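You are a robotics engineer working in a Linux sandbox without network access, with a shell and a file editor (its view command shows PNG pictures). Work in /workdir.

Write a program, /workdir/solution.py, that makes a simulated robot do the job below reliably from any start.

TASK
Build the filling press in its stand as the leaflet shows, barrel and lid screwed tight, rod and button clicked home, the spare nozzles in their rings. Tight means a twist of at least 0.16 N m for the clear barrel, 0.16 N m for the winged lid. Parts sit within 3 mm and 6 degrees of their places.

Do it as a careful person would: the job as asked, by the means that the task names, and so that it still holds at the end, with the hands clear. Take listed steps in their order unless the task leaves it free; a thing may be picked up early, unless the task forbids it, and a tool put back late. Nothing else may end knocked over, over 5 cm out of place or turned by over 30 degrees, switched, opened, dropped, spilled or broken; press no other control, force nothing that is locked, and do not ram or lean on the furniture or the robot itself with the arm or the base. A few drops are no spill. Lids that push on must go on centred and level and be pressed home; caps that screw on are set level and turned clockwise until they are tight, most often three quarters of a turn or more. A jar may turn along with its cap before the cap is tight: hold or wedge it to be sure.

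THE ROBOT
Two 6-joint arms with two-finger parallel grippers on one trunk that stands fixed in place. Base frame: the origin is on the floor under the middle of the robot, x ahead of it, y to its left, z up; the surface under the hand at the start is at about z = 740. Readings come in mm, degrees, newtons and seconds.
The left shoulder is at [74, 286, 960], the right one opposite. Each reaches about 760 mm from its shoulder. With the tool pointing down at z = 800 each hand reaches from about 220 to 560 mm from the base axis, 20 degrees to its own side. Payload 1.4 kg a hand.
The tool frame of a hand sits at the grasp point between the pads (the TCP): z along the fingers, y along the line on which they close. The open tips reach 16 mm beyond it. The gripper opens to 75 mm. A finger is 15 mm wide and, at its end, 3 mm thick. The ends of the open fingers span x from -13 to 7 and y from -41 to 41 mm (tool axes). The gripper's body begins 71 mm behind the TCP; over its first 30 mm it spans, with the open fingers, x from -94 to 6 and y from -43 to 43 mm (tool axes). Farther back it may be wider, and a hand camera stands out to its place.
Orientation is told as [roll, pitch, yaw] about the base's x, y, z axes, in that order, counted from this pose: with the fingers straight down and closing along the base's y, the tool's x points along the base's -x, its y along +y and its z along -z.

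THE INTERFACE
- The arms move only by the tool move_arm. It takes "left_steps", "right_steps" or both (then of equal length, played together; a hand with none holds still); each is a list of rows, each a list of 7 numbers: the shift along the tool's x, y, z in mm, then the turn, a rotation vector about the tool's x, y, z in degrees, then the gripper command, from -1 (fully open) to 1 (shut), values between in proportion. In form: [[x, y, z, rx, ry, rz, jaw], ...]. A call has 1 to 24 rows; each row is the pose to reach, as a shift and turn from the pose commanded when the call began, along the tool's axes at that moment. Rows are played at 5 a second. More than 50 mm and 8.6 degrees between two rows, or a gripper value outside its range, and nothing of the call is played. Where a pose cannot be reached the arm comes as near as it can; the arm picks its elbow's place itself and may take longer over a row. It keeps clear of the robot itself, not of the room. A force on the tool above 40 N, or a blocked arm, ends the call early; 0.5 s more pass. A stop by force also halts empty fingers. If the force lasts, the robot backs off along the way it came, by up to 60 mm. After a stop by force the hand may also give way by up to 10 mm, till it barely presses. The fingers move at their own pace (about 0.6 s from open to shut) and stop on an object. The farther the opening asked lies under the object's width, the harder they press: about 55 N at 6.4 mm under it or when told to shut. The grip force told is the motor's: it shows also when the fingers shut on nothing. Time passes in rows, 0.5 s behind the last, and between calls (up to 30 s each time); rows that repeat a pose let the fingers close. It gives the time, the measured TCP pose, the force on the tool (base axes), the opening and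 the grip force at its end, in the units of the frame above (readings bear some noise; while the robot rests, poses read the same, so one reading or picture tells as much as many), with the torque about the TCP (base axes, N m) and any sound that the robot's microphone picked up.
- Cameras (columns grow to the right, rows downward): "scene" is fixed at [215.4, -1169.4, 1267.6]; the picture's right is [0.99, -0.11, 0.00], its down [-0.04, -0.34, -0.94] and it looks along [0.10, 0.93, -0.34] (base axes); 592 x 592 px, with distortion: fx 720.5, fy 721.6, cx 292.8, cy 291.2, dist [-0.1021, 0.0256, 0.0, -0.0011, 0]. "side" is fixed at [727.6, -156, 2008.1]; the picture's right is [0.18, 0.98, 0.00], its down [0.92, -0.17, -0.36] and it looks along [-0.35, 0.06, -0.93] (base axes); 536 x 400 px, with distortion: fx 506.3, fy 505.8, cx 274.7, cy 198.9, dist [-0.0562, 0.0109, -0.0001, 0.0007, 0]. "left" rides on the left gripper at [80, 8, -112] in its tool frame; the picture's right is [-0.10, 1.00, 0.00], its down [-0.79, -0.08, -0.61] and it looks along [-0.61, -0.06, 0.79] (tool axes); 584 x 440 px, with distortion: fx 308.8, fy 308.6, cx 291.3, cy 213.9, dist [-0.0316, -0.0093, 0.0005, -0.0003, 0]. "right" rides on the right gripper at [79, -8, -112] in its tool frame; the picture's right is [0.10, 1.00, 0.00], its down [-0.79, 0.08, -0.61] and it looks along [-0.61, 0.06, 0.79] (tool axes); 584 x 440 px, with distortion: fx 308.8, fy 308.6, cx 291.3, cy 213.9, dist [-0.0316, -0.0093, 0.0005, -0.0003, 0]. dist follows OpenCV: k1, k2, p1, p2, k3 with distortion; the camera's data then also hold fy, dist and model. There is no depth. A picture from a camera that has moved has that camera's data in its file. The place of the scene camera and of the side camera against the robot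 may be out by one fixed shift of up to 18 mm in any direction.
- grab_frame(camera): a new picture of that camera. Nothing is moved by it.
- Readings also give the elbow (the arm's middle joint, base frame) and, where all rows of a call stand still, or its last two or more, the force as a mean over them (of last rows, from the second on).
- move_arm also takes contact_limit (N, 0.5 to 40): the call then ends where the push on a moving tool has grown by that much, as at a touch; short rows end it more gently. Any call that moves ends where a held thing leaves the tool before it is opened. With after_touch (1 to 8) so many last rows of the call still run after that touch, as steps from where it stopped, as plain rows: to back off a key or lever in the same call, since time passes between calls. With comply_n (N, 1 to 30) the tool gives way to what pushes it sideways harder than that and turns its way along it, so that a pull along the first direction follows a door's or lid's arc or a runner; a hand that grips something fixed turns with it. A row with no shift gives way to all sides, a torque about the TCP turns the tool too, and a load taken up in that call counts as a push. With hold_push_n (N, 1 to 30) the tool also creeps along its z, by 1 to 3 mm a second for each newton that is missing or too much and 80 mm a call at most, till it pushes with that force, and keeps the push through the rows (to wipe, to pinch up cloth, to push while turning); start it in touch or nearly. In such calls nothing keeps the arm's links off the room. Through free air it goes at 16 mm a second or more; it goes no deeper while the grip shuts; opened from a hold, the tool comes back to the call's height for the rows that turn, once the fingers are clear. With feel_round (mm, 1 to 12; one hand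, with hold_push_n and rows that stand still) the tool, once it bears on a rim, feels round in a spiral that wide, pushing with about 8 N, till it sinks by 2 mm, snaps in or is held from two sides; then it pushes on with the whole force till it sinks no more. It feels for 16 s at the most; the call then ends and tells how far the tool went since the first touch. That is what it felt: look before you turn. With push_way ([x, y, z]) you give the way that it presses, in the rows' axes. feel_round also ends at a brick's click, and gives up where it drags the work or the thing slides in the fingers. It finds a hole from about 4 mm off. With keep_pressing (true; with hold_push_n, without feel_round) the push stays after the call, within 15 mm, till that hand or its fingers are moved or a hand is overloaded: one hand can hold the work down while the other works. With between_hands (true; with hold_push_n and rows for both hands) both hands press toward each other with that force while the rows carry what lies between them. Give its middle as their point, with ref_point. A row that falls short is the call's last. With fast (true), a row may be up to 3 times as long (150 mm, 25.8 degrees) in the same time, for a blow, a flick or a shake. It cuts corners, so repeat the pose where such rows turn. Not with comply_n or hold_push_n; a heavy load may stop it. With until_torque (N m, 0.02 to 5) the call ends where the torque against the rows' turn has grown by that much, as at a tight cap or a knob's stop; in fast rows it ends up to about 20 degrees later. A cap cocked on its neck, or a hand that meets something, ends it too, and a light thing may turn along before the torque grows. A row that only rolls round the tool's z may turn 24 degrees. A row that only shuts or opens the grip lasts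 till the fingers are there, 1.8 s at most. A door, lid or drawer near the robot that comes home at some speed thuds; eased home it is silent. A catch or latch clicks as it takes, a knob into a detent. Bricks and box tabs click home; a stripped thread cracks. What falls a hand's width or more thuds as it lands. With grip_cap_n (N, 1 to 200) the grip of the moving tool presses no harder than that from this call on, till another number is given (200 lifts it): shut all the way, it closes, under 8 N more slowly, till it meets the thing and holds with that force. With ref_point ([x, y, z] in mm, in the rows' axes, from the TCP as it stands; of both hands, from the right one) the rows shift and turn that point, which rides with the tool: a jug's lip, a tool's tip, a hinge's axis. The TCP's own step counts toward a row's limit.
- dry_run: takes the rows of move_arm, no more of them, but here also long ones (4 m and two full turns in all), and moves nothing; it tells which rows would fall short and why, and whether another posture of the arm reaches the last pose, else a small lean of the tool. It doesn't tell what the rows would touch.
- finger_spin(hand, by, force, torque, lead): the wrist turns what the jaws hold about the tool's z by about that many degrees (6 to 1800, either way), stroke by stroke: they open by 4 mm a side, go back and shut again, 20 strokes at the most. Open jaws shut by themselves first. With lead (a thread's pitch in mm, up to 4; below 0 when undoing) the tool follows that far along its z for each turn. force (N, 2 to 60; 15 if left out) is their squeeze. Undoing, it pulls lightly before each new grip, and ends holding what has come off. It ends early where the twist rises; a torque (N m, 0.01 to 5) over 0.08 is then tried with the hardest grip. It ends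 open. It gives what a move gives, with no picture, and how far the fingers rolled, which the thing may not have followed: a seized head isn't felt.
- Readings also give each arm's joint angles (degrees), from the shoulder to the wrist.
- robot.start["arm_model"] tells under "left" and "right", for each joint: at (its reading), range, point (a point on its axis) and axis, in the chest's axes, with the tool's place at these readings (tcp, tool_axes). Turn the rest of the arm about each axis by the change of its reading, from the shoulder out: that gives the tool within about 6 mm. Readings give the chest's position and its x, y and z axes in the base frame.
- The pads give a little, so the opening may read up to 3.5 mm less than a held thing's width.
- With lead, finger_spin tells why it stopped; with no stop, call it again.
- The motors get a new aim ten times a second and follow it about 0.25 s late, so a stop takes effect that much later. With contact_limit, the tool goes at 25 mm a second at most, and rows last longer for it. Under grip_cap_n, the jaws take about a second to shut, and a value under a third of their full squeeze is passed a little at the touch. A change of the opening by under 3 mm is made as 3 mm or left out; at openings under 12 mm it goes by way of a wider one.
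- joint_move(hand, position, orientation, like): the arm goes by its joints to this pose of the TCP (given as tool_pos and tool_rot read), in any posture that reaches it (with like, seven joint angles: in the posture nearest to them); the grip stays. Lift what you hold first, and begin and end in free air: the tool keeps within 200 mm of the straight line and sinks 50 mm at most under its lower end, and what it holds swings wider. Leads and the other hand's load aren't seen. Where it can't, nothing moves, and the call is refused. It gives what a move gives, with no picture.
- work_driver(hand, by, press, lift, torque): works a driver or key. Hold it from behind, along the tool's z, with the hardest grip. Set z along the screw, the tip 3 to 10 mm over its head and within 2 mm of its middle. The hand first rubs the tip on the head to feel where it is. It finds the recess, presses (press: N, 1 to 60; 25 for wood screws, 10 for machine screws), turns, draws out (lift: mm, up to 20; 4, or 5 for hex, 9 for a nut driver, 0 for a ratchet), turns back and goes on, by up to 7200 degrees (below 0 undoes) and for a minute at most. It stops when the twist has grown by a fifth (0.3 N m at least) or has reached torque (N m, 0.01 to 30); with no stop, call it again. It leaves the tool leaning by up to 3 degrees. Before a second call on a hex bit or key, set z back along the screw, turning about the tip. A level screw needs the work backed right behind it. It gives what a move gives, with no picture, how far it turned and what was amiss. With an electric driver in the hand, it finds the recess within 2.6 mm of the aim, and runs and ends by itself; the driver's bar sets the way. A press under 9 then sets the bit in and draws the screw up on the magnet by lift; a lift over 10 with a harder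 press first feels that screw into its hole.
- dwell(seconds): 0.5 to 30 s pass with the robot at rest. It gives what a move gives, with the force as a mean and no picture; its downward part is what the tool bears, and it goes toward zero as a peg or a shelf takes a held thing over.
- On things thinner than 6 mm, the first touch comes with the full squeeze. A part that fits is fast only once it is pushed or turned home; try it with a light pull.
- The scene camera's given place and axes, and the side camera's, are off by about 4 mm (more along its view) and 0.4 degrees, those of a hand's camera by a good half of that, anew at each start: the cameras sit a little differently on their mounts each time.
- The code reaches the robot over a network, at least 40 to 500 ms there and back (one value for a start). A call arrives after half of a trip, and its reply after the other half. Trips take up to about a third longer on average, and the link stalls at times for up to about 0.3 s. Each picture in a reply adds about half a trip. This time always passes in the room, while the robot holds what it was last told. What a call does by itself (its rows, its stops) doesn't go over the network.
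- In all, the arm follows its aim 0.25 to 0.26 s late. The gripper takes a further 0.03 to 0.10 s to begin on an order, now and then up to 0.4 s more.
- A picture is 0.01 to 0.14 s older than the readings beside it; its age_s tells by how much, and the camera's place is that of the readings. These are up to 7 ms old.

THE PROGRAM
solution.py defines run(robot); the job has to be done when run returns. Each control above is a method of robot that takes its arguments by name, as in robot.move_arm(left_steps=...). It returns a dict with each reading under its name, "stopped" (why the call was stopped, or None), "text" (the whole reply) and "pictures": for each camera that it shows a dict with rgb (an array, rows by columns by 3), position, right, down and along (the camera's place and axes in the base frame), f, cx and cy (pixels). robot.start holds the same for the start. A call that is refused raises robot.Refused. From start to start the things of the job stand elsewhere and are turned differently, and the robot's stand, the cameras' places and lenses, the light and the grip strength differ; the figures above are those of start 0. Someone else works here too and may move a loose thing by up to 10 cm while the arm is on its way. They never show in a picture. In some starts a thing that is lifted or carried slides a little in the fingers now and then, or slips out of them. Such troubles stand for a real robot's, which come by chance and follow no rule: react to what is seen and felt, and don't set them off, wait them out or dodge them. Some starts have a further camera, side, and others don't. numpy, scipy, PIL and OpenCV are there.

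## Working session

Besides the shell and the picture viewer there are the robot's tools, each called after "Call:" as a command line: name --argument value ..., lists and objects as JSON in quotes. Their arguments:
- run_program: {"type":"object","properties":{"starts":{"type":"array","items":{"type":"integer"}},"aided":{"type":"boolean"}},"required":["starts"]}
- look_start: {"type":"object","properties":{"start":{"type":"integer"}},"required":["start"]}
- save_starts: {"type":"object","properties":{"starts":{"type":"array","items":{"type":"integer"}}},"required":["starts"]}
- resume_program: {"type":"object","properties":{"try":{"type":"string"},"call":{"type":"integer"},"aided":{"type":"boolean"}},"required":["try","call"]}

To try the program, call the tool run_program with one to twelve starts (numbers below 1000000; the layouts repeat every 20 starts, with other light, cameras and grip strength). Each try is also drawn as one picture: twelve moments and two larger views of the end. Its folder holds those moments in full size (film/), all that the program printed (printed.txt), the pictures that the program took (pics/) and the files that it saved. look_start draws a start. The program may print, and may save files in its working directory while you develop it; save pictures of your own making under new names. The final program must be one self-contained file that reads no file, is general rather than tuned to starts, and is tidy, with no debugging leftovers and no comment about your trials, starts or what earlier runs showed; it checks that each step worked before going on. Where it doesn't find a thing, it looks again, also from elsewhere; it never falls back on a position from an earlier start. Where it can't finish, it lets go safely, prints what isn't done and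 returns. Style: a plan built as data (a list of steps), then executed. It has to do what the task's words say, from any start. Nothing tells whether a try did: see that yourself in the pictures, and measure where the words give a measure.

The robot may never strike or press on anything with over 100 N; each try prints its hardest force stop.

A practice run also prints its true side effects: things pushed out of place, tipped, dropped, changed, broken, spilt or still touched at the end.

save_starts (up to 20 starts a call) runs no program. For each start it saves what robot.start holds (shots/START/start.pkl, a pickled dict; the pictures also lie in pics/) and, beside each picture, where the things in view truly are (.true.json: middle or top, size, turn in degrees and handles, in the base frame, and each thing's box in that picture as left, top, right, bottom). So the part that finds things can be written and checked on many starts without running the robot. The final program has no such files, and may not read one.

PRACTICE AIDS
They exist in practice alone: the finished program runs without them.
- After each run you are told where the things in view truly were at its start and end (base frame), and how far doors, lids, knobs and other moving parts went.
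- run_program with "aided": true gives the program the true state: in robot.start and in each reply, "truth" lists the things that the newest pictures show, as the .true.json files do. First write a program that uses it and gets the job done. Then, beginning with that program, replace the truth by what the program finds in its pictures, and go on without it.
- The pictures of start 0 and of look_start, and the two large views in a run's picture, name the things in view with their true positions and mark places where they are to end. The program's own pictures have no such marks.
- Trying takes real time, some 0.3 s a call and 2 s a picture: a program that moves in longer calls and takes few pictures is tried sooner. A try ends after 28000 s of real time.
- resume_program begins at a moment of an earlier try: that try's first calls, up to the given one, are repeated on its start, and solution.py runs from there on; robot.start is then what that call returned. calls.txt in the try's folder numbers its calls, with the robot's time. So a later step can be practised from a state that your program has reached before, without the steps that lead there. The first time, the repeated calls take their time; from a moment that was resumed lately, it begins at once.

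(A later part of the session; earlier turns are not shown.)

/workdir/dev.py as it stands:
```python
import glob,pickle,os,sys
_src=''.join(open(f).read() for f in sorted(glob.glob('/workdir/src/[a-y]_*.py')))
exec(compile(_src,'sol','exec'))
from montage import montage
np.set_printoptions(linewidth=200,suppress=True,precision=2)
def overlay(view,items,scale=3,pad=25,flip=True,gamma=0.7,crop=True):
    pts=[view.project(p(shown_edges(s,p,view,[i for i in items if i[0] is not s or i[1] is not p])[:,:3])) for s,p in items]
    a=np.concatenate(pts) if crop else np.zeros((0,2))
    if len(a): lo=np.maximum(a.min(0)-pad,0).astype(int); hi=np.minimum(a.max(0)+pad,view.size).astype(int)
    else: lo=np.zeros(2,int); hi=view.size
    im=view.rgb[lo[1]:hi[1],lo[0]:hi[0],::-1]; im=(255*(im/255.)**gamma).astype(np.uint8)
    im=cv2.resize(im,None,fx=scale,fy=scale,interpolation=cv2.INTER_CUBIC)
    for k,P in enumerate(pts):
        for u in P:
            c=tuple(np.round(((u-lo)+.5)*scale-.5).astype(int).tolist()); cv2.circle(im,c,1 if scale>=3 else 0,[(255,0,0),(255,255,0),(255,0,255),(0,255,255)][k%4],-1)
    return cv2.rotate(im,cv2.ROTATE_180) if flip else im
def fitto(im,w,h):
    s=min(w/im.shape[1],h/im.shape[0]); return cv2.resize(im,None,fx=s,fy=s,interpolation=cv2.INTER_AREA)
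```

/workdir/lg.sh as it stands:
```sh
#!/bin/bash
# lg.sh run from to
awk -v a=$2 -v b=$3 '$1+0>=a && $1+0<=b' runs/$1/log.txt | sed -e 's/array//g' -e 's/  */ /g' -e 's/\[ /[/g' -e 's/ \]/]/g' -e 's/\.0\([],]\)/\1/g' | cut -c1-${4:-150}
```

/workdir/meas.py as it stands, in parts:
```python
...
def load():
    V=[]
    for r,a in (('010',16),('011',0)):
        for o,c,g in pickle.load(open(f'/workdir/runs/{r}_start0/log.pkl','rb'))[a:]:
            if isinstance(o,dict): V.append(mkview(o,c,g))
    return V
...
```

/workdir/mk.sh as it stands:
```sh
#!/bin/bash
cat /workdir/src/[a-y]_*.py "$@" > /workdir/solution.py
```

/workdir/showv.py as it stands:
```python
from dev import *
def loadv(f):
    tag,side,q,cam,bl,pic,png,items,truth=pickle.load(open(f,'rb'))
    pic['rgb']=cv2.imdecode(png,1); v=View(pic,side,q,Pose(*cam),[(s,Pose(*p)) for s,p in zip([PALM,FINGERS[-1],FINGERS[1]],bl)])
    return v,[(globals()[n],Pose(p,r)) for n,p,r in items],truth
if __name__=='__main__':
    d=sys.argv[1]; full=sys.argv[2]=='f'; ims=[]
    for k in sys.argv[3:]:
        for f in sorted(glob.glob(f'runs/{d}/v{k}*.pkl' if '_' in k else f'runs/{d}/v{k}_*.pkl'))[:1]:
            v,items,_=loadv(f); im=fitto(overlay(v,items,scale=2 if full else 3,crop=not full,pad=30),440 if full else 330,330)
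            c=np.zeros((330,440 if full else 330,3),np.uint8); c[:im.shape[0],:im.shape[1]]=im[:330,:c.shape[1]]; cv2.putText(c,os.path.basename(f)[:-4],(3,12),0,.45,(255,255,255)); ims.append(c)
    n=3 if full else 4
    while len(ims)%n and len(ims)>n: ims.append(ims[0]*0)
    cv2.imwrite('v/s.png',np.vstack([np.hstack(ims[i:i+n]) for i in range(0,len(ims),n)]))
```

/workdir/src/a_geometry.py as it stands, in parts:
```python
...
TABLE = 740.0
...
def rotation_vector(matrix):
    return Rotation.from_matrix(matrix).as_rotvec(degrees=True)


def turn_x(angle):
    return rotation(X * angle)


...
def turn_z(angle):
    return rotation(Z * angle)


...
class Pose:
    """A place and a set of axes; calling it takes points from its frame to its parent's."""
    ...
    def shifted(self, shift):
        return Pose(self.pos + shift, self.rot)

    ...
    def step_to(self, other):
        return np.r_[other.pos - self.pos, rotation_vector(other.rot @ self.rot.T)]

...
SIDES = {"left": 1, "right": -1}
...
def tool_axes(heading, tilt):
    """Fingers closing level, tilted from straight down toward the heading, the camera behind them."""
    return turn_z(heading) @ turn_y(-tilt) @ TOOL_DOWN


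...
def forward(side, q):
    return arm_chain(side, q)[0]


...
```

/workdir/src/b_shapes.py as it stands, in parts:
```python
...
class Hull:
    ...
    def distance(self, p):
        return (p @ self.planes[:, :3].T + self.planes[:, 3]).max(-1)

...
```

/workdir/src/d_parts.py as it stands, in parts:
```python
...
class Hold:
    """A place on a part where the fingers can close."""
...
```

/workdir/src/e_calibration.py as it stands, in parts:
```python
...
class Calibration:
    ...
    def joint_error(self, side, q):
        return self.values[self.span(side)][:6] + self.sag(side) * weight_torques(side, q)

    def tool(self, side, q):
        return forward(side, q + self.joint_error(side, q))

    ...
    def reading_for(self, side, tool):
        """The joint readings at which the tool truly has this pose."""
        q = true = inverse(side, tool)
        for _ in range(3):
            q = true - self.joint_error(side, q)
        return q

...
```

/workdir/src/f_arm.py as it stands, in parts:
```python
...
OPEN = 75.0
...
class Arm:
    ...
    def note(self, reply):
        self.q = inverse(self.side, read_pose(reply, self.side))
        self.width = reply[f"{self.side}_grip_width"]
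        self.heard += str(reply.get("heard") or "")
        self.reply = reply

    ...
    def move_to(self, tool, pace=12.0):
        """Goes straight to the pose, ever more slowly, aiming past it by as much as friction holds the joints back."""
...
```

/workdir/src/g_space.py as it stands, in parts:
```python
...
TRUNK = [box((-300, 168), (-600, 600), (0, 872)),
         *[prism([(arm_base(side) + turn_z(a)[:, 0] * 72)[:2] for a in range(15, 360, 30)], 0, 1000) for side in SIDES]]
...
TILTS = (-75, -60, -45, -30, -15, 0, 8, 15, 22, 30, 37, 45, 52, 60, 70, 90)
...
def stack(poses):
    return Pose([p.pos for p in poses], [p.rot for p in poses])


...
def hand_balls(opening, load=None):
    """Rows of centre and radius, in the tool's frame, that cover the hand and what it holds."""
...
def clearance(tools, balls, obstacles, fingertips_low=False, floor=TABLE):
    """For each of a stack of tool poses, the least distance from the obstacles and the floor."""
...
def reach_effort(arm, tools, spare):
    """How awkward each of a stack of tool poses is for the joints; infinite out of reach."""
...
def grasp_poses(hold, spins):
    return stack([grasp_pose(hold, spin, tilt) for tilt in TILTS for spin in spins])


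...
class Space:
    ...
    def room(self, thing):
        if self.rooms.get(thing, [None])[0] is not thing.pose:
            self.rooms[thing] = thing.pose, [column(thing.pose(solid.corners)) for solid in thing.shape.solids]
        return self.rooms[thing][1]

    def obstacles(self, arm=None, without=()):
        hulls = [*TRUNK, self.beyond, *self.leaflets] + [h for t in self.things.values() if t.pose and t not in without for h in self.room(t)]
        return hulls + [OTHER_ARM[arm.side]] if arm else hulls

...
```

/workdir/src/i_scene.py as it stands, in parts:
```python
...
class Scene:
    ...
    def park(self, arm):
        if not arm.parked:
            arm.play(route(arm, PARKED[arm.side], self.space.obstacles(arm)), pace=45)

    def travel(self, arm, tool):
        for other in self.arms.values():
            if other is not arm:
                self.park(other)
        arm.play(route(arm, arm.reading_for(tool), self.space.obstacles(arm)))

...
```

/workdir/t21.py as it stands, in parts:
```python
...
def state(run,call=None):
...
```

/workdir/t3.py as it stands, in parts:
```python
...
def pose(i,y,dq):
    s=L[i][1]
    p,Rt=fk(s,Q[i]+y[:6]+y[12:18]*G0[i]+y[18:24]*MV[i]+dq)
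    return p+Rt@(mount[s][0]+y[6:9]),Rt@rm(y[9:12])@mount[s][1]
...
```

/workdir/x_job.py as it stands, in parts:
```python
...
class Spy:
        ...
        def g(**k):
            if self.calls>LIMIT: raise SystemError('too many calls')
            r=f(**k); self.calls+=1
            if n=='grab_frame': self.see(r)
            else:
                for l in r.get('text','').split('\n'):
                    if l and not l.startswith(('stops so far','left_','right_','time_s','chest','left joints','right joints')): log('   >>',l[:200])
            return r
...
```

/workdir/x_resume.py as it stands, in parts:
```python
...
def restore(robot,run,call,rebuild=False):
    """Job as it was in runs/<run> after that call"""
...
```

```bash
cd /workdir && awk '/===== try_thread/,0' runs/040_start24/log.txt | sed -e 's/array//g' -e 's/  */ /g' | cut -c1-150 | head -24; awk '/===== set_in yellow/,/===== screw/' runs/040_start2/log.txt | sed -e 's/array//g' -e 's/  */ /g' | cut -c1-230 | head -30;  awk '/===== set_in yellow/,/===== screw/' runs/040_start22/log.txt | sed -e 's/array//g' -e 's/  */ /g' | cut -c1-230 | head -40
```

```text
545 ===== try_thread lid
545 take lid left tilt 45 16.5 False [528.43 71.83 740. ] to goal
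548 measure lid 0.86 355 [ 0. -2.91 -1.95 -0.07 0.22 0.35]
551 grip [0.28 0.77 0.09] [1.2 0.66 0.93] 19.4
554 in hand 0.78 312 [-1.3 0.36 0.37 0.16 -0.15 1.46]
557 in hand 0.81 315 [-1.51 0.36 0.59 0.25 -0.57 1.54]
559 put down [-1.21 0.05 0.23 -0.26 -0.08 -0.13]
561 take lid left tilt 45 16.5 False [498.82 -75.06 740. ] to goal
564 measure lid 0.82 347 [ 1.12 3.98 -0.12 -0.06 0.22 -2.75]
569 grip [-0.7 -0.2 1.04] [-0.45 -1.01 1.58] 19.4
572 in hand 0.72 320 [ 0.21 0. -0.64 0.65 0.68 0.5 ]
575 in hand 0.75 320 [ 0.22 0.04 -0.6 0.66 0.8 0.55]
577 put down [ 0.01 -0.05 -0.39 -0.04 -0.18 -0.02]
579 take lid left tilt 45 16.5 False [500.08 -75.07 740. ] to goal
582 measure lid 0.87 351 [ 1.52 0.72 -0.56 -0.1 0.2 -4.79]
587 grip [-0.58 -1.34 0.68] [-0.49 -2.49 0.55] 19.4
590 in hand 0.8 321 [-0.15 -0.03 -0.27 0.62 0.8 0.56]
593 in hand 0.81 319 [-0.14 0. -0.23 0.6 0.85 0.51]
595 put down [ 0.47 -0.06 -0.3 -0.1 -0.11 0.02]
597 take lid left tilt 45 16.5 False [500.52 -75.1 740. ] to goal
600 measure lid 0.82 352 [-0.52 -1.16 -0.33 -0.07 0.2 -4.83]
603 grip [-0.55 0.01 -0.02] [-0.81 -0.78 0.55] 19.7
606 in hand 0.88 316 [-0.26 -0.11 0.17 0.42 0.58 -0.24]
609 in hand 0.89 317 [-0.18 -0.04 0.1 0.47 0.69 -0.05]
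147 ===== set_in yellow nozzle
147 take yellow nozzle right tilt 81 4 False [233.59 94.48 744.06] None
150 measure yellow nozzle 0.78 129 [ 1.68 0.97 2.19 -0.02 0.06 1.11]
152 >> right hand out of reach, approached as far as the arm can: row 3 (row 3: the arm would meet the robot's body; short by 5.0 mm and 0.0 degrees)
152 TROUBLE the right arm did not get there: out of reach
156 take yellow nozzle left tilt 77 4 False [235.27 95.45 744.06] None
162 measure yellow nozzle 0.94 128 [ 3.54 -1.84 1.66 -0.02 0.06 -1.09]
165 >> left hand out of reach, approached as far as the arm can: row 1 (row 1: the arm would meet the robot's body; short by 8.0 mm and 1.0 degrees)
165 TROUBLE the left arm did not get there: out of reach
169 take yellow nozzle right tilt 81 4 False [238.8 93.61 744.06] None
175 measure yellow nozzle 0.84 128 [-2.3 1.2 2.84 -0.02 0.06 0.34]
177 >> right hand out of reach, approached as far as the arm can: row 3 (row 3: the arm would meet the robot's body; short by 6.0 mm and 0.0 degrees)
177 TROUBLE the right arm did not get there: out of reach
181 take yellow nozzle left tilt 77 4 False [236.5 94.81 744.06] None
187 measure yellow nozzle 0.93 128 [ 2.64 -0.81 2.13 -0.02 0.07 -0.17]
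190 >> left hand out of reach, approached as far as the arm can: row 1 (row 1: the arm would meet the robot's body; short by 7.0 mm and 0.0 degrees)
190 TROUBLE the left arm did not get there: out of reach
194 take yellow nozzle left tilt 88 4 False [239.14 94. 744.06] None
197 measure yellow nozzle 0.9 134 [-2.37 -0.74 2.97 -0.02 0.06 -0.11]
199 >> left hand out of reach, approached as far as the arm can: row 2 (row 2: the arm would meet the robot's body; short by 7.0 mm and 0.0 degrees)
199 TROUBLE the left arm did not get there: out of reach
203 take yellow nozzle right tilt 81 4 False [236.77 93.26 744.06] None
209 measure yellow nozzle 0.83 129 [-0.12 1.28 2.72 -0.01 0.05 -0.16]
211 >> right hand out of reach, approached as far as the arm can: row 3 (row 3: the arm would meet the robot's body; short by 5.0 mm and 0.0 degrees)
211 TROUBLE the right arm did not get there: out of reach
146 ===== set_in yellow nozzle
146 take yellow nozzle right tilt 81 4 False [233.37 94.63 744.06] None
149 measure yellow nozzle 0.92 129 [ 2.71 1.35 2.4 -0.01 0.04 0.85]
152 >> right hand out of reach, approached as far as the arm can: row 3 (row 3: the arm would meet the robot's body; short by 4.0 mm and 0.0 degrees)
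152 TROUBLE the right arm did not get there: out of reach
156 take yellow nozzle left tilt 77 4 False [236.08 95.99 744.06] None
162 measure yellow nozzle 0.91 128 [ 2.38 -1.63 2.15 -0.02 0.05 -1.3 ]
165 >> left hand out of reach, approached as far as the arm can: row 1 (row 1: the arm would meet the robot's body; short by 5.0 mm and 0.0 degrees)
165 TROUBLE the left arm did not get there: out of reach
169 take yellow nozzle right tilt 81 4 False [238.46 94.35 744.06] None
175 measure yellow nozzle 0.89 126 [-0.65 0.72 2.5 -0.01 0.04 0.43]
182 grip [-1.21 0.69 0.09] [-1.09 -0.3 1.2 ] 0.0
182 TROUBLE the fingers missed the yellow nozzle
204 locate yellow nozzle 5
204 find yellow nozzle [0.72 0.44 0.35] (([197.81, 89.33, 750.87]), 69) ([195.0, 86.0, 751.0], [729.0, 773.0], 61.0, 69)
204 take yellow nozzle right tilt 67 4 False [212.43 79.28 744.06] None
207 measure yellow nozzle 0.76 154 [ 2.17 -0.72 3.46 0.05 0.07 0.31]
213 grip [-0.34 -0.36 -0.25] [1.18 0.43 0.45] 23.4
216 let down [375.46 142.6 761.99] 45 lean 69
241 locate yellow nozzle 6
241 find yellow nozzle [0.82 0.34 0.31] (([370.27, 150.54, 750.87]), 69) ([369.0, 145.0, 751.0], [729.0, 772.0], -10.0, 69)
241 take yellow nozzle right tilt 75 34.5 True [366.42 133.22 744.06] ('relay', ([ 337.68, -262.24, 744.06]), np.False_)
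244 measure yellow nozzle 0.81 160 [-1.79 1.67 0.44 -0. 0. -0.83]
250 grip [-0.2 -0.62 -1.41] [ 0.52 -1.51 -1.62] 25.5
253 in hand 0.8 128 [ 1.93 0.19 -0.78 -0.01 -0.67 -0.21]
257 in hand 0.83 128 [ 4.17 0.53 1.42 0.04 -2.81 0.69]
259 put down [-2.02 0.31 -1.49 -0.3 0.36 0.04]
261 take yellow nozzle right tilt 37 26.5 False [ 335.53 -262.05 744.06] to goal
264 measure yellow nozzle 0.75 174 [-0.87 -2.56 -1.27 0.12 0.12 0.41]
268 grip [-0.3 0.67 -0.49] [-1.59 0.45 -0.4 ] 25.8
271 wider 0.72 0.64 [ 2.33 1.46 -2.04 -0.98 5.35 1.76]
271 in hand 0.64 143 [ 1.24 1.06 -0.82 -0.42 4.21 1.4 ]
274 in hand 0.77 142 [ 1.36 1.02 -1.12 -0.46 3.94 1.54]
274 measure stand 0.82 589 [ 0.66 0.91 -0.18 0.01 0.25 0.06]
281 down at [ 0.7 -1.1 15.4] lean [-0.2 -0.1] yaw -0.0 F [ 0.8 0.4 -1.5]
285 measure stand 0.81 507 [-0.09 0.51 0.12 0.03 0.2 -0.23]
285 check yellow nozzle 0.9 111 [-0.86 -0.08 0.76 0.62 -0.47 -4.4 ]
285 truth ([476.0, -75.0, 782.0], [763.0, 801.0], -46.0, 0)
285 ===== screw_tight barrel
```

```bash
cd /workdir && ./lg.sh 040_start24 279 322 170; ./lg.sh 040_start24 358 411 170; python3 - <<'EOF'
import pickle
o=pickle.load(open('/workdir/runs/036_start12/dry.pkl','rb'))
for k in (0,100,300): print(o[k])
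EOF
grep -B5 -A5 TROUBLE runs/040_start4/log.txt | head -14 | cut -c1-250
```

```text
279 put down [-1.19 -1.33 2.05 -0.61 0.44 -0.01]
281 take barrel left tilt 45 70 False [440.67 25.77 760.55] to goal
286 measure barrel 0.43 372 [4.75 -6.44 -0.31 0.06 -0.09 -0.89]
286 measure barrel 0.63 372 [8.49 -11.78 0.18 0.09 -0.14 -0.62]
286 take barrel left tilt 45 70 False [449.16 13.98 760.55] to goal
289 measure barrel 0.67 372 [0.13 0.73 0.19 0.07 -0.11 -0.11]
295 off [0.25 -1.58 6.32 -0.13 -0.1 0.03] [0.91 -0.05 -1.95] [-0.08 1.09 0.72 -1.14 -0.06 -0.25]
295 TROUBLE the fingers did not get round the barrel
299 take barrel left tilt 45 70 False [449.29 14.71 760.55] to goal
302 measure barrel 0.72 372 [-0.16 -0.62 0.57 0.09 -0.15 0.07]
308 off [0.17 -0.48 6.24 -0.15 -0.2 0.08] [0.75 0.03 -2.03] [-0.06 1.27 0.27 -0.83 -0.3 -0.36]
308 TROUBLE the fingers did not get round the barrel
312 take barrel right tilt -45 70 False [449.13 14.09 760.55] ('relay', ([500., -150., 740.]), np.True_)
317 measure barrel 0.7 372 [-1.85 3.51 -0.09 -0.19 0.29 0.28]
322 grip [0.84 0.7 -0.61] [1.26 2. -0.15] 39.4
358 turned 35 left 685 [0.16]
361 stroke left 52 70
368 glance 0 80
368 measure stand 0.89 805 [-1. -1.98 1.42 0.05 0.07 -0.53]
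368 refined 0.73 259 [1.65 -3.39 1.06]
377 grip [1.75 -0.44 4.5] [1.43 2.14 4.01] 40.1
379 turned 85 left 600 [0.15 0.15]
382 stroke left 60 70
389 glance 0 120
389 measure stand 0.87 816 [0.37 0.57 1.89 -0.06 0.13 0.06]
389 refined 0.57 248 [0.65 -1.61 -0.34]
395 off [-1.75 0.7 -4.83 0.22 0.47 0.14] [0.01 0.16 0.16] [-0.05 -0.15 -0.02 -0.04 -0.03 -0.04]
395 TROUBLE the fingers did not get round the barrel
399 stroke left 60 70
406 glance 0 120
406 measure stand 0.84 806 [0.69 0.1 1.45 -0.06 0.1 0.08]
406 refined 0.67 244 [0.21 -0.76 -0.34]
411 grip [-0.28 -0.39 -0.49] [-1.18 -0.28 -1.32] 40.1
(60, 775, -45, -90, 'left hand would fall short: row 1, 2 (row 1: the arm would meet the other arm; short by 119.0 mm and 41.0 degrees; no clear posture reaches the last pose from here)')
(200, 775, -15, -30, "left hand would fall short: row 2 (row 2: the arm would meet the robot's body; short by 52.0 mm and 0.0 degrees; no clear posture reaches the last pose from here)")
(300, 830, -45, 90, "left hand would fall short: row 2 (row 2: the arm would meet the robot's body; short by 83.0 mm and 0.0 degrees; no clear posture reaches the last pose from here)")
253   measure barrel 0.79 372 [ 0.5  -2.27 -0.36  0.02  0.47 -0.06]
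259   grip [-0.96  0.43 -1.2 ] [-1.38  1.02 -1.69] 39.9
262   in hand 0.73 372 [ 1.24  2.    1.82 -0.14  0.67 -0.6 ]
266   in hand 0.8 372 [ 1.4   0.15 -0.04  0.17  0.36  0.68]
267    >> right hand out of reach, approached as far as the arm can: row 9 (row 9: joint 6 at its end (1 is at the shoulder); short by 4.0 mm and 6.0 degrees)
267 TROUBLE the right arm did not get there: out of reach
274   in hand 0.69 372 [ 1.07  1.96  1.52 -0.14  0.48 -0.55]
276   put down [-0.34 -0.42 -1.31 -0.07  0.39  0.03]
278 take barrel right tilt -45 70 False [ 723.12 -138.28  760.55] ('relay', array([ 475., -150.,  740.]), np.True_)
281   measure barrel 0.76 372 [-0.66  0.44 -0.94 -0.1   0.44 -0.58]
286   grip [-0.23 -0.2   0.11] [-0.75 -1.89 -1.04] 39.6
--
581   measure lid 0.86 355 [ 0.77  1.63 -0.25 -0.11  0.22 -1.65]
586   grip [-0.34 -1.62  0.36] [-0.77 -2.92  0.71] 19.8
```

```bash
cd /workdir && python3 - <<'EOF'
from t21 import *
j=state('040_start24',295); a=j.arms['left']; t=j.things['barrel']; T=a.tool; print(a.aim, T.pos, T.rot, t.pose.pos, t.pose.axis)
b=hand_balls(60.8); P=T(b[:,:3]); g=P[:,2]-b[:,3]-TABLE; k=np.argsort(g)[:6]; print(np.c_[b[k],P[k],g[k]])
for n,x in j.things.items():
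    if x.pose and n!='barrel': print(n, x.pose.pos, clearance(stack([T]),b,j.space.room(x),floor=0))
print(T([[-94,43,-71],[-94,-43,-71]]))
S=pickle.load(open('runs/040_start24/st295.pkl','rb')); print(S['truth']['barrel'])
EOF
python3 showv.py 040_start24 f 289_measure 302_measure
```

```text
[ 65.44  64.48  75.6   43.51 134.67 -79.21] [375.83 -28.37 762.43] [[ 0.6   0.53  0.6 ]
 [ 0.37 -0.85  0.38]
 [ 0.71 -0.01 -0.71]] [449.29  14.71 760.55] [-0.85 -0.53  0.  ]
[[ -76.     28.    -84.     23.    295.03 -112.4   767.44    4.44]
 [ -76.      0.    -84.     23.    280.11  -88.71  767.77    4.77]
 [ -76.    -28.    -84.     23.    265.19  -65.02  768.1     5.1 ]
 [  -3.5    32.2    13.5     1.8   398.92  -51.71  750.05    8.25]
 [  -3.5   -32.2    13.5     1.8   364.61    2.79  750.81    9.01]
 [  -8.     33.      5.      2.6   391.58  -57.31  752.85   10.25]]
stand [650.82  30.42 737.  ] [744.44]
block [402.81 159.11 740.  ] [66.68]
ring [654.2   81.31 781.  ] [744.44]
lid [528.43  71.83 740.  ] [744.44]
button [ 414.92 -117.98  740.  ] [28.85]
piston [564.82 171.78 740.  ] [744.44]
green nozzle [650.29  22.44 757.  ] [744.44]
pink nozzle [647.51 -19.47 757.  ] [744.44]
yellow nozzle [654.2   81.31 760.  ] [744.44]
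rod [389.22  93.35 743.28] [744.44]
[[ 299.94 -126.73  745.33]
 [ 254.12  -53.96  746.34]]
{'name': 'clear barrel', 'centre': [421.0, -13.0, 760.0], 'size': [41.0, 41.0, 100.0], 'yaw': -58.0, 'tilt': 90, 'foot_top_z': [732.0, 789.0]}
```

View /workdir/v/s.png

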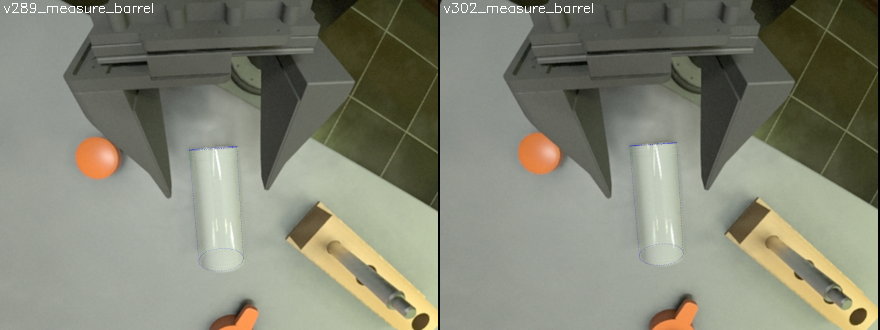

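```bash
cd /workdir && sed -n '1,110p' src/e_calibration.py; python3 - <<'EOF'
from t21 import *
for c in (377,395,411,466,505):
    j=state('040_start24',c); a=j.arms['left']; print(a.aim, a.tool.step_to(j.calibration.tool('left',a.reading_for(a.tool))), j.calibration.joint_error('left',a.aim))
EOF
```

```text
# ---------------------------------------------------------------- where the arms truly are

def features(view):
    """Rays (as slopes) and descriptors of the distinct points that the gripper does not cover."""
    sift = cv2.SIFT_create(1200, contrastThreshold=0.02, enable_precise_upscale=True)
    points, codes = sift.detectAndCompute(cv2.cvtColor(view.rgb, cv2.COLOR_RGB2GRAY), view.uncovered())
    if len(points) < 10:
        return np.zeros((0, 2)), np.zeros((0, 128))
    return view.straightened([p.pt for p in points]), np.sqrt(codes / codes.sum(1, keepdims=True))


def matching_features(first, second, first_features, second_features):
    """Pairs of feature numbers that show the same point in both views."""
    (slopes1, codes1), (slopes2, codes2) = first_features, second_features
    if min(len(codes1), len(codes2)) == 0:
        return []
    apart = np.sqrt(np.maximum(2 - 2 * codes1 @ codes2.T, 0))
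    nearest = apart.argmin(1)
    clear = apart.min(1) < 0.75 * np.partition(apart, 1, axis=1)[:, 1]
    a = np.nonzero(clear & (apart.argmin(0)[nearest] == np.arange(len(nearest))))[0]
    b = nearest[a]
    rays1, rays2 = (unit(np.c_[s, np.ones(len(s))]) @ v.camera.rot.T for s, v in ((slopes1[a], first), (slopes2[b], second)))
    plausible = abs((unit(np.cross(rays1, first.camera.pos - second.camera.pos)) * rays2).sum(1)) < 0.25
    a, b = a[plausible], b[plausible]
    if len(a) < 12:
        return []
    agree = cv2.findEssentialMat(slopes1[a], slopes2[b], np.eye(3), cv2.USAC_MAGSAC, 0.999, 1 / first.focal[0])[1]
    if agree is None or agree.sum() < 12:
        return []
    return list(zip(a[agree.ravel() > 0], b[agree.ravel() > 0]))


def feature_tracks(views):
    """Points seen in three views or more: for each sighting the view's number, the point's and the ray's slopes."""
    found = [features(view) for view in views]
    owner = np.concatenate([np.full(len(f[0]), i) for i, f in enumerate(found)])
    starts = np.searchsorted(owner, np.arange(len(views)))
    links = np.array([(starts[i] + a, starts[j] + b) for i, j in itertools.combinations(range(len(views)), 2)
                      for a, b in matching_features(views[i], views[j], found[i], found[j])], int).reshape(-1, 2)
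    track = connected_components(coo_matrix((np.ones(len(links)), links.T), (len(owner),) * 2), directed=False)[1]
    sizes = np.bincount(track)
    different = np.bincount(np.unique(np.c_[track, owner], axis=0)[:, 0])
    kept = ((sizes >= 3) & (sizes == different))[track]
    return owner[kept], np.unique(track[kept], return_inverse=True)[1], np.concatenate([f[0] for f in found])[kept]


def summed(values, index, count):
    total = np.zeros((count, *values.shape[1:]))
    np.add.at(total, index, values)
    return total


@dataclass
class Landmark:
    """A thing at rest on the table, and how it was seen: view, pose in the camera's frame, information."""
    pose: Pose
    sightings: list


class Calibration:
    """For each arm: six joint offsets, the sag of four joints per N m, the camera's shift and turn on its mount."""
    USUAL = np.r_[np.zeros(6), 0.045, 0.04, 0.45, 0.85, np.zeros(6)]
    LEEWAY = np.r_[1, 1, 1, 3, 3, 3, 0.03, 0.06, 0.2, 0.4, 2.5, 2.5, 2.5, 0.25, 0.25, 0.25]
    JITTER = 0.08
    ON_TABLE = np.array([50, 50, 0.4, 0.2, 0.2, 20])

    def __init__(self, start):
        self.mounts, self.landmarks = {}, []
        for side in SIDES:
            picture = start["pictures"][side]
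            axes = Rotation.from_matrix(np.array([picture["right"], picture["down"], picture["along"]]).T).as_matrix()
            self.mounts[side] = read_pose(start, side).inverse * Pose(picture["position"], axes)
        self.values = self.prior = np.tile(self.USUAL, 2)
        self.information = np.diag(np.tile(self.LEEWAY, 2) ** -2)

    def span(self, side):
        first = list(SIDES).index(side) * len(self.USUAL)
        return slice(first, first + len(self.USUAL))

    def sag(self, side):
        return np.r_[0, self.values[self.span(side)][6:10], 0]

    def joint_error(self, side, q):
        return self.values[self.span(side)][:6] + self.sag(side) * weight_torques(side, q)

    def tool(self, side, q):
        return forward(side, q + self.joint_error(side, q))

    def mount(self, side):
        return self.mounts[side].moved(self.values[self.span(side)][10:])

    def reading_for(self, side, tool):
        """The joint readings at which the tool truly has this pose."""
        q = true = inverse(side, tool)
        for _ in range(3):
            q = true - self.joint_error(side, q)
        return q

    def camera(self, side, q, jitter=0.0):
        """The camera's pose and how it changes with the joints and with the calibration's values."""
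        tool, points, axes = arm_chain(side, q + self.joint_error(side, q) + jitter)
        camera = tool * self.mount(side)
        by_joint = np.r_[np.radians(np.cross(axes, camera.pos - points)).T, axes.T]
        by_value = np.zeros((6, len(self.values)))
        by_value[:, self.span(side)] = np.c_[by_joint, (by_joint * weight_torques(side, q))[:, 1:5], block_diag(tool.rot, tool.rot)]
        return camera, by_joint, by_value

    def update(self, views):
        for view in views:
            view.move_to(self.camera(view.side, view.q, view.jitter)[0])
[ 28.46  65.    37.05  33.32 127.19  36.82] [-0.  0. -0.  0.  0.  0.] [-0.39  0.37  0.2   4.22 -0.03 -0.59]
[ 30.44  62.14  48.7   22.27 137.07  39.28] [-0.  0. -0.  0.  0.  0.] [-0.39  0.36  0.2   4.22 -0.03 -0.59]
[ 30.51  62.22  48.37  21.84 136.95  39.05] [-0.  0. -0.  0.  0.  0.] [-0.39  0.36  0.2   4.22 -0.03 -0.59]
[ 27.02  57.76  53.52  20.   121.04  28.98] [-0.  0. -0.  0.  0.  0.] [-0.39  0.35  0.2   4.25 -0.02 -0.59]
[ 28.37  64.06  41.36  30.27 126.7   36.27] [-0.  0. -0.  0.  0.  0.] [-0.39  0.37  0.2   4.22 -0.03 -0.59]
```

```bash
cd /workdir && cat > x_e1.py <<'EOF'
def run(robot):
    j=restore(robot,'040_start24',389); arm=j.arms['left']
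    S=pickle.load(open('/workdir/runs/040_start24/st395.pkl','rb')); T=j.calibration.tool('left',S['arms']['left'][0]).shifted(Z*30)
    for dz in (0,0,0,0,0,10,10,10,10,0,0,0,0):
        t=T.shifted(Z*dz); q0=arm.q; goal=arm.reading_for(t); arm.move_to(t)
        print(dz,'want',(goal-q0).round(2),'moved',(arm.q-q0).round(2),'lag',(arm.aim-arm.q).round(2),'err',t.step_to(arm.tool)[:3].round(1))
        if dz==10:
            arm.note(robot.dwell(seconds=0.5)); print('      after dwell',(arm.aim-arm.q).round(2))
EOF
./mk.sh x_job.py x_resume.py x_e1.py; grep -h " grip " runs/03[4-7]*/log.txt runs/040*/log.txt | sed 's/[][]/ /g' | awk '{e=sqrt($3*$3+$4*$4+$5*$5); b=int(e); h[b]++} END{for(k=0;k<6;k++) print k, h[k]}'
```

```text
0 302
1 359
2 109
3 33
4 8
5 1
```

Call:
resume_program --try "040_start24" --call 389

```text
start 24: the program ran to its end; ended at 776 s after 17 calls; force stops 0; side effects: none; picture: runs/042_start24/film.png
truly, at the start (base frame, mm): press stand middle [667.0, 38.0, 765.0], turned -95.0 degrees; nozzle ring middle [768.0, -90.0, 747.0], turned 1.0 degrees; pink nozzle middle [521.0, 156.0, 759.0], turned -27.0 degrees; yellow nozzle middle [387.0, 374.0, 759.0], turned 121.0 degrees; green nozzle middle [401.0, -45.0, 759.0], turned -145.0 degrees; piston middle [583.0, 167.0, 751.0], turned -17.0 degrees; clear barrel middle [552.0, -180.0, 760.0], turned 178.0 degrees; plunger rod middle [406.0, 92.0, 798.0], turned -103.0 degrees; winged lid middle [545.0, 68.0, 751.0], turned 1.0 degrees; thumb button middle [429.0, -120.0, 752.0], turned -150.0 degrees; drying block middle [421.0, 156.0, 756.0], turned -103.0 degrees; green felt pen middle [497.0, 464.0, 758.0], turned -90.0 degrees; pen rest middle [497.0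, 459.0, 749.0], turned -90.0 degrees; crank handle middle [397.0, 510.0, 756.0], turned -90.0 degrees
truly, at the end (base frame, mm): press stand middle [667.0, 38.0, 765.0], turned -95.0 degrees; nozzle ring middle [671.0, 78.0, 791.0], turned 84.0 degrees; pink nozzle middle [663.0, -22.0, 779.0], turned -56.0 degrees; yellow nozzle middle [671.0, 78.0, 782.0], turned 73.0 degrees; green nozzle middle [666.0, 20.0, 779.0], turned -112.0 degrees; piston middle [583.0, 167.0, 751.0], turned -17.0 degrees; clear barrel middle [671.0, 78.0, 842.0], turned 2.0 degrees; plunger rod middle [406.0, 92.0, 798.0], turned -103.0 degrees; winged lid middle [545.0, 68.0, 751.0], turned 1.0 degrees; thumb button middle [429.0, -120.0, 752.0], turned -150.0 degrees; leaflet middle [838.0, 184.0, 873.0], turned -88.0 degrees; drying block middle [421.0, 156.0, 756.0], turned -103.0 degrees; purple pen holder middle [640.0, 465.0, 782.0], turned -90.0 degrees; thumb nut middle [572.0, 470.0, 747.0], turned -90.0 degrees; green felt pen middle [497.0, 464.0, 758.0], turned -90.0 degrees; pen rest middle [497.0, 459.0, 749.0], turned -90.0 degrees
0 want [-0.33  1.07  0.67 -1.32 -0.23  0.12] moved [-0.34  0.69  1.89 -1.91 -0.36 -0.  ] lag [-0.09  0.83 -0.86  0.38 -0.07  0.27] err [-1.6  0.7 -2.8]
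0 want [ 0.01  0.38 -1.21  0.58  0.13  0.12] moved [ 0.09  0.63 -2.03  1.31  0.17  0.29] lag [-0.08  0.19  0.46 -0.52  0.14 -0.01] err [-0.2 -0.9  1.1]
0 want [-0.08 -0.26  0.81 -0.72 -0.04 -0.17] moved [-0.09 -0.07  0.23 -0.05 -0.11 -0.09] lag [-0.05 -0.64  0.93 -0.87  0.02 -0.29] err [-0.3 -0.   0.3]
0 want [ 0.   -0.19  0.58 -0.67  0.07 -0.09] moved [ 0.01 -0.04  0.07 -0.03  0.    0.01] lag [-0.   -0.6   0.86 -0.84  0.17 -0.2 ] err [-0.4 -0.   0.3]
0 want [-0.   -0.15  0.51 -0.64  0.07 -0.09] moved [ 0.04 -0.36  1.28 -1.04  0.08  0.  ] lag [-0.04 -0.24 -0.42  0.2   0.08 -0.22] err [-1.   0.1 -1.9]
10 want [-0.04  0.16 -2.95  2.63 -0.01 -0.1 ] moved [ 0.03  0.3  -2.9   2.49  0.08 -0.04] lag [-0.09  0.32 -0.4   0.34 -0.11 -0.18] err [-0.1 -0.6 -1.3]
      after dwell [-0.09  0.32 -0.4   0.34 -0.11 -0.18]
10 want [-0.07 -0.13 -0.05  0.14 -0.09 -0.06] moved [-0.13 -0.04 -0.58  0.49 -0.1  -0.07] lag [ 0.02 -0.49  0.43 -0.18 -0.11 -0.07] err [0.6 0.4 1.7]
      after dwell [-0.03 -0.38  0.1   0.09 -0.07 -0.02]
10 want [ 0.02  0.02  0.2  -0.09  0.05  0.06] moved [-0.04 -0.08  1.   -0.61  0.08  0.13] lag [ 0.06  0.16 -0.45  0.39  0.05  0.01] err [-0.5  0.9 -3. ]
      after dwell [-0.05  0.23 -0.73  0.64  0.11  0.13]
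10 want [-0.06  0.18 -1.08  0.77  0.04  0.05] moved [-0.03 -0.05 -0.13 -0.01  0.03 -0.03] lag [-0.06  0.68 -1.3   0.98  0.07  0.15] err [-0.4 -0.1 -2.1]
      after dwell [-0.06  0.68 -1.27  0.95  0.07  0.15]
0 want [-0.03  0.27  1.26 -1.48  0.01  0.08] moved [-0.    0.59  2.5  -2.36  0.02  0.06] lag [-0.04  0.13 -0.89  0.69  0.01  0.14] err [-1.5  0.6 -9.5]
0 want [-0.02 -0.32 -1.24  0.89 -0.    0.02] moved [ 0.08 -0.43 -0.36  0.14  0.05 -0.01] lag [-0.12 -0.34 -1.23  0.95 -0.06  0.07] err [-0.8 -0.7 -2.9]
0 want [-0.11  0.11 -0.88  0.75 -0.05  0.04] moved [-0.09  0.18 -0.83  0.52 -0.08  0.01] lag [-0.08  0.26 -0.4   0.43 -0.04  0.08] err [ 0.3 -0.4 -0.7]
0 want [-0.01 -0.07 -0.05  0.23  0.03  0.03] moved [ 0.05 -0.02  0.02  0.51  0.02  0.05] lag [-0.07 -0.27 -0.18 -0.08  0.05  0.02] err [-1.2 -0.1 -1.5]
```

```bash
cd /workdir && cat > x_e1.py <<'EOF'
def run(robot):
    j=restore(robot,'040_start2',147); self=j.space; thing=j.things['yellow nozzle']
    corners, middle = thing.pose(thing.shape.corners), thing.pose(thing.shape.centre); res=[]
    for arm in j.arms.values():
        for a in j.arms.values(): j.park(a)
        out=[]
        for heading,bank in itertools.product(range(0, 360, 15),(-30,-20,-10,0,10,20,30)):
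            way = turn_z(heading)[:, 1]
            across = (corners - middle) @ way
            hold = Hold(round(np.ptp(across)), round(max(middle[2] - TABLE - 10, 4)), play=14, loose=True)
            foot = Pose([*(middle + way * (across.max() + across.min()) / 2)[:2], TABLE+abs(np.sin(np.radians(bank)))*(hold.width/2+7)], turn_z(heading)@turn_x(bank))
            tools = foot * grasp_poses(hold, (0,))
            r=np.maximum(reach_effort(arm,tools,True),reach_effort(arm,tools.shifted(Z*50),True))
            b=hand_balls(hold.width+14)
            gap=clearance(tools,b,self.obstacles(arm,(thing,))[3:],True)
            tr=clearance(tools,b,TRUNK,floor=0)
            for k in np.nonzero(np.isfinite(r)&(gap>-3)&(tr>-25))[0]: out.append((arm.side,heading,bank,TILTS[k],hold.width,gap[k],tr[k],tools.pos[k],tools.rot[k]))
        arm.opening=OPEN; j.travel(arm,Pose([300,90,900],tool_axes(90*-SIDES[arm.side],0)))
        origin=forward(arm.side,arm.aim).inverse
        for o in out:
            T=Pose(*o[-2:]); rows=[]
            for up in (100,50,0):
                s=origin*forward(arm.side,arm.reading_for(T.shifted(Z*up))); rows.append([*s.pos,*rotation_vector(s.rot),1-2*(o[4]+14)/75])
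            try: r=robot.dry_run(**{f'{arm.side}_steps':np.array(rows).tolist()})['text']
            except robot.Refused as e: r='REFUSED '+str(e)
            R=forward(arm.side,arm.reading_for(T)); res.append((*o,R.pos,R.rot,r))
    pickle.dump(res,open('dry.pkl','wb')); print(len(res))
EOF
./mk.sh x_job.py x_resume.py x_e1.py
```

```text
(no output)
```

Call:
resume_program --try "040_start2" --call 147

```text
start 2: the program ran to its end; ended at 274 s after 168 calls; force stops 0; side effects: none; picture: runs/043_start2/film.png
truly, at the start (base frame, mm): press stand middle [477.0, -115.0, 765.0], turned -90.0 degrees; nozzle ring middle [382.0, -239.0, 747.0], turned 82.0 degrees; pink nozzle middle [347.0, 40.0, 759.0], turned 14.0 degrees; yellow nozzle middle [215.0, 86.0, 750.0], turned 124.0 degrees; green nozzle middle [347.0, 175.0, 759.0], turned -47.0 degrees; piston middle [437.0, 70.0, 751.0], turned -75.0 degrees; clear barrel middle [357.0, -118.0, 760.0], turned 148.0 degrees; plunger rod middle [279.0, -31.0, 798.0], turned -84.0 degrees; winged lid middle [233.0, -320.0, 751.0], turned -61.0 degrees; thumb button middle [577.0, -86.0, 752.0], turned -132.0 degrees; drying block middle [273.0, 35.0, 756.0], turned -84.0 degrees; green felt pen middle [347.0, 314.0, 758.0], turned -90.0 degrees; pen rest middle [347.0, 309.0, 749.0], turned -90.0 degrees; crank handle middle [247.0, 360.0, 756.0], turned -90.0 degrees; thumb nut middle [422.0, 320.0, 747.0], turned -90.0 degrees; purple pen holder middle [490.0, 315.0, 782.0], turned -90.0 degrees
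truly, at the end (base frame, mm): press stand middle [477.0, -115.0, 765.0], turned -90.0 degrees; nozzle ring middle [477.0, -76.0, 791.0], turned 150.0 degrees; pink nozzle middle [476.0, -176.0, 779.0], turned 34.0 degrees; yellow nozzle middle [215.0, 86.0, 750.0], turned 124.0 degrees; green nozzle middle [476.0, -134.0, 779.0], turned -70.0 degrees; piston middle [437.0, 70.0, 751.0], turned -75.0 degrees; clear barrel middle [357.0, -118.0, 760.0], turned 148.0 degrees; plunger rod middle [279.0, -31.0, 798.0], turned -84.0 degrees; winged lid middle [233.0, -320.0, 751.0], turned -61.0 degrees; thumb button middle [577.0, -86.0, 752.0], turned -132.0 degrees; drying block middle [273.0, 35.0, 756.0], turned -84.0 degrees; rubber chuck middle [247.0, 425.0, 750.0], turned -90.0 degrees; small wheel middle [327.0, 425.0, 754.0], turned -90.0 degrees; crank handle middle [247.0, 360.0, 756.0], turned -90.0 degrees; drive wheel middle [302.0, 520.0, 753.0], turned -90.0 degrees; green felt pen middle [347.0, 314.0, 758.0], turned -90.0 degrees
164
```

```bash
cd /workdir && python3 - <<'EOF'
from t21 import *
import re
res=pickle.load(open('runs/043_start2/dry.pkl','rb'))
for o in sorted(res,key=lambda o:-o[6])[:70]:
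    m=re.findall(r"row (\d): ([^;]*); short by ([\d.]+)",o[-1])
    R=Pose(o[9],o[10]); b=hand_balls(o[4]+14); P=R(b[:,:3]); d=TRUNK[0].distance(P)-b[:,3]; k=d.argmin()
    print(o[0][0],o[1],o[2],o[3],o[4],'gap %.1f tr %.1f read %.1f'%(o[5],o[6],d.min()),b[k,:3],P[k].round(),[(a,w[-12:],c) for a,w,c in m] if 'short' in o[-1] else 'OK')
print(sum('short' not in o[-1] for o in res))
EOF
```

```text
r 150 -10 52 38 gap -2.2 tr 21.7 read 20.1 [-76.  28. -84.] [211.  28. 869.] OK
l 195 -30 30 27 gap 0.1 tr 17.1 read 12.1 [-76. -28. -84.] [203.  44. 880.] [('1', 'he shoulder)', '8.0')]
r 165 0 37 33 gap -0.9 tr 12.4 read 11.0 [-76.  28. -84.] [202.  56. 876.] OK
l 210 -30 22 30 gap -1.5 tr 12.3 read 7.3 [-76. -28. -84.] [198.  39. 877.] OK
l 195 -20 30 27 gap 4.7 tr 11.2 read 6.3 [-76. -28. -84.] [197.  66. 882.] OK
l 240 -20 15 38 gap -2.5 tr 10.5 read 5.9 [-76. -28. -84.] [197.  40. 873.] [('3', "robot's body", '28.0')]
l 225 -20 22 33 gap -2.6 tr 9.0 read 4.3 [-76. -28. -84.] [195.  54. 878.] [('3', "robot's body", '14.0')]
r 150 -10 45 38 gap 4.5 tr 8.8 read 7.5 [-76.  28. -84.] [198.  35. 871.] [('3', "robot's body", '20.0')]
l 240 -10 30 38 gap -2.1 tr 8.4 read 4.1 [-45. -39. -55.] [185.  96. 841.] [('3', "robot's body", '42.0')]
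r 165 -10 37 33 gap 7.4 tr 6.5 read 5.1 [-76.  28. -84.] [196.  35. 872.] [('3', "robot's body", '12.0')]
l 210 0 37 30 gap -1.3 tr 5.7 read 1.2 [-76. -28. -84.] [192. 113. 874.] [('3', "robot's body", '27.0')]
r 150 0 37 38 gap -1.3 tr 5.4 read 4.4 [-76.  28. -84.] [195.  62. 874.] [('3', "robot's body", '19.0')]
l 225 -10 30 33 gap -1.2 tr 5.2 read 0.7 [-76. -28. -84.] [192.  81. 879.] [('3', "robot's body", '33.0')]
l 210 -10 30 30 gap -1.1 tr 4.5 read -0.2 [-76. -28. -84.] [191.  86. 879.] [('3', "robot's body", '17.0')]
r 150 10 30 38 gap -1.2 tr 4.3 read 3.5 [-76.  28. -84.] [194.  89. 881.] [('3', "robot's body", '8.0')]
r 165 10 30 33 gap -0.2 tr 4.1 read 3.3 [-76.  28. -84.] [194.  82. 882.] OK
l 240 -20 8 38 gap -1.7 tr 1.7 read -2.9 [-76. -28. -84.] [188.  30. 866.] [('3', "robot's body", '47.0')]
r 75 10 22 41 gap -2.9 tr 1.4 read -2.3 [  80.    0. -112.] [194. -33. 843.] [('3', "robot's body", '50.0')]
l 210 -20 22 30 gap 0.2 tr 1.2 read -3.6 [-76. -28. -84.] [187.  59. 878.] [('3', "robot's body", '14.0')]
r 165 -20 37 33 gap 12.5 tr 1.0 read -0.5 [-76.  28. -84.] [191.  14. 865.] [('3', "robot's body", '29.0')]
l 195 -30 22 27 gap 1.9 tr 0.6 read -4.3 [-76. -28. -84.] [187.  42. 876.] [('3', "robot's body", '3.0')]
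r 135 0 37 41 gap -1.3 tr 0.2 read -0.1 [-76.  28. -84.] [191.  69. 872.] [('3', "robot's body", '38.0')]
l 240 -10 22 38 gap -1.0 tr -0.5 read -4.8 [-76. -28. -84.] [186.  62. 874.] [('2', "robot's body", '11.0')]
l 15 -20 -30 27 gap 1.7 tr -0.6 read -3.5 [  80.    0. -112.] [192. 135. 897.] OK
l 225 0 37 33 gap -1.3 tr -0.7 read -5.1 [-76. -28. -84.] [186. 108. 873.] [('2', "robot's body", '8.0')]
l 210 -30 15 30 gap 1.7 tr -1.2 read -6.1 [-76. -28. -84.] [185.  35. 871.] [('3', "robot's body", '14.0')]
r 150 -20 45 38 gap 3.2 tr -1.7 read -2.9 [-76.  28. -84.] [188.  17. 864.] [('3', "robot's body", '42.0')]
r 165 0 30 33 gap 2.1 tr -1.9 read -2.9 [-76.  28. -84.] [188.  60. 874.] [('3', "robot's body", '16.0')]
l 225 -20 15 33 gap -1.9 tr -2.2 read -6.9 [-76. -28. -84.] [184.  46. 872.] [('3', "robot's body", '34.0')]
r 75 10 30 41 gap -1.7 tr -2.7 read -8.0 [  80.    0. -112.] [188. -42. 825.] [('2', "robot's body", '9.0')]
r 165 -30 37 33 gap 7.0 tr -3.9 read -5.4 [-76.  28. -84.] [186.  -4. 853.] [('3', "robot's body", '48.0')]
l 240 0 37 38 gap -1.3 tr -4.3 read -8.3 [-76. -28. -84.] [183. 100. 873.] [('2', "robot's body", '28.0')]
l 225 10 45 33 gap 4.7 tr -4.7 read -8.9 [-76. -28. -84.] [182. 136. 871.] [('2', "robot's body", '19.0')]
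l 195 -20 22 27 gap 7.7 tr -5.1 read -10.0 [-76. -28. -84.] [181.  63. 877.] [('3', "robot's body", '11.0')]
r 105 0 37 42 gap -3.0 tr -5.2 read -4.1 [-45.  41. -55.] [177.  73. 829.] [('2', "robot's body", '9.0')]
r 150 -10 37 38 gap 5.1 tr -5.9 read -6.8 [-76.  28. -84.] [184.  43. 871.] [('3', "robot's body", '39.0')]
r 135 10 22 41 gap -2.1 tr -6.0 read -6.0 [-76.  28. -84.] [185. 106. 876.] [('3', "robot's body", '31.0')]
l 255 -10 0 41 gap -2.5 tr -6.5 read -10.7 [-76. -28. -84.] [180.  18. 851.] [('2', "robot's body", '28.0')]
l 225 -10 22 33 gap 0.3 tr -7.0 read -11.5 [-76. -28. -84.] [180.  70. 874.] [('3', "robot's body", '51.0')]
l 15 -30 -30 27 gap -0.4 tr -7.0 read -9.8 [  80.    0. -112.] [186. 159. 889.] OK
l 210 0 30 30 gap 1.4 tr -7.1 read -11.6 [-76. -28. -84.] [179. 106. 872.] [('3', "robot's body", '45.0')]
r 75 10 37 41 gap -1.3 tr -7.3 read -12.6 [  80.    0. -112.] [183. -49. 808.] [('2', "robot's body", '16.0')]
r 150 0 30 38 gap 0.5 tr -7.4 read -8.0 [-76.  28. -84.] [183.  69. 872.] [('3', "robot's body", '34.0')]
l 270 0 -15 42 gap -2.2 tr -7.6 read -12.5 [ -4. -41. -55.] [169.  68. 813.] [('2', "robot's body", '45.0')]
l 270 0 0 42 gap -1.1 tr -7.6 read -12.6 [ -4. -41. -55.] [168.  85. 815.] [('2', "robot's body", '40.0')]
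l 270 0 8 42 gap -1.4 tr -7.6 read -12.6 [ -4. -41. -55.] [168.  94. 815.] [('2', "robot's body", '41.0')]
l 270 0 15 42 gap -1.6 tr -7.6 read -12.7 [ -4. -41. -55.] [168. 102. 815.] [('2', "robot's body", '43.0')]
l 270 0 22 42 gap -1.8 tr -7.6 read -12.7 [ -4. -41. -55.] [168. 110. 813.] [('2', "robot's body", '40.0')]
r 90 0 0 42 gap -2.9 tr -7.6 read -6.7 [ -4.  41. -55.] [174.  89. 818.] [('2', "robot's body", '16.0')]
r 90 0 8 42 gap -2.6 tr -7.6 read -7.0 [ -4.  41. -55.] [174.  80. 818.] [('2', "robot's body", '17.0')]
r 90 0 15 42 gap -2.3 tr -7.6 read -7.1 [ -4.  41. -55.] [174.  72. 816.] [('2', "robot's body", '21.0')]
r 90 0 22 42 gap -1.7 tr -7.6 read -7.2 [ -4.  41. -55.] [174.  65. 814.] [('2', "robot's body", '23.0')]
r 90 0 30 42 gap -0.7 tr -7.6 read -7.3 [ -4.  41. -55.] [174.  57. 810.] [('2', "robot's body", '29.0')]
r 90 0 37 42 gap -1.3 tr -7.6 read -7.3 [ -4.  41. -55.] [174.  50. 805.] [('2', "robot's body", '33.0')]
r 165 -10 30 33 gap 9.2 tr -7.7 read -8.7 [-76.  28. -84.] [182.  39. 870.] [('3', "robot's body", '31.0')]
l 240 -10 15 38 gap 0.2 tr -8.3 read -12.6 [-76. -28. -84.] [178.  51. 869.] [('2', "robot's body", '21.0')]
r 105 0 30 42 gap -2.7 tr -8.3 read -6.6 [-76.  28. -84.] [184.  99. 869.] [('2', "robot's body", '13.0')]
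l 240 -20 0 38 gap -2.2 tr -8.4 read -12.9 [-76. -28. -84.] [178.  20. 856.] [('2', "robot's body", '11.0')]
l 300 10 -15 42 gap -2.8 tr -8.7 read -7.1 [  80.    0. -112.] [163. 113. 893.] [('2', "robot's body", '31.0')]
l 315 10 -15 41 gap -3.0 tr -8.8 read -7.3 [  80.    0. -112.] [158.  99. 893.] OK
r 315 10 -15 41 gap -3.0 tr -8.8 read -13.7 [  80.    0. -112.] [168. 102. 886.] OK
l 60 -10 -15 38 gap -1.9 tr -9.1 read -10.1 [  80.    0. -112.] [167.  64. 890.] [('2', "robot's body", '32.0')]
l 330 10 -15 38 gap -1.9 tr -9.1 read -7.8 [  80.    0. -112.] [157.  84. 892.] OK
r 330 10 -15 38 gap -1.9 tr -9.1 read -12.3 [  80.    0. -112.] [164.  89. 888.] [('1', 'he shoulder)', '93.0')]
l 45 -10 -15 33 gap -0.2 tr -9.5 read -9.9 [  80.    0. -112.] [162.  76. 890.] OK
l 345 10 -15 33 gap 1.5 tr -9.5 read -8.5 [  80.    0. -112.] [160.  69. 891.] OK
r 345 10 -15 33 gap 1.5 tr -9.5 read -10.7 [  80.    0. -112.] [165.  74. 889.] [('1', 'he shoulder)', '91.0')]
l 30 -10 -15 30 gap 1.2 tr -9.8 read -9.6 [  80.    0. -112.] [161.  89. 890.] OK
l 15 -10 -15 27 gap 0.2 tr -10.0 read -9.2 [  80.    0. -112.] [163.  99. 891.] OK
l 210 -10 22 30 gap 2.4 tr -10.1 read -14.8 [-76. -28. -84.] [176.  79. 874.] [('3', "robot's body", '39.0')]
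24
```

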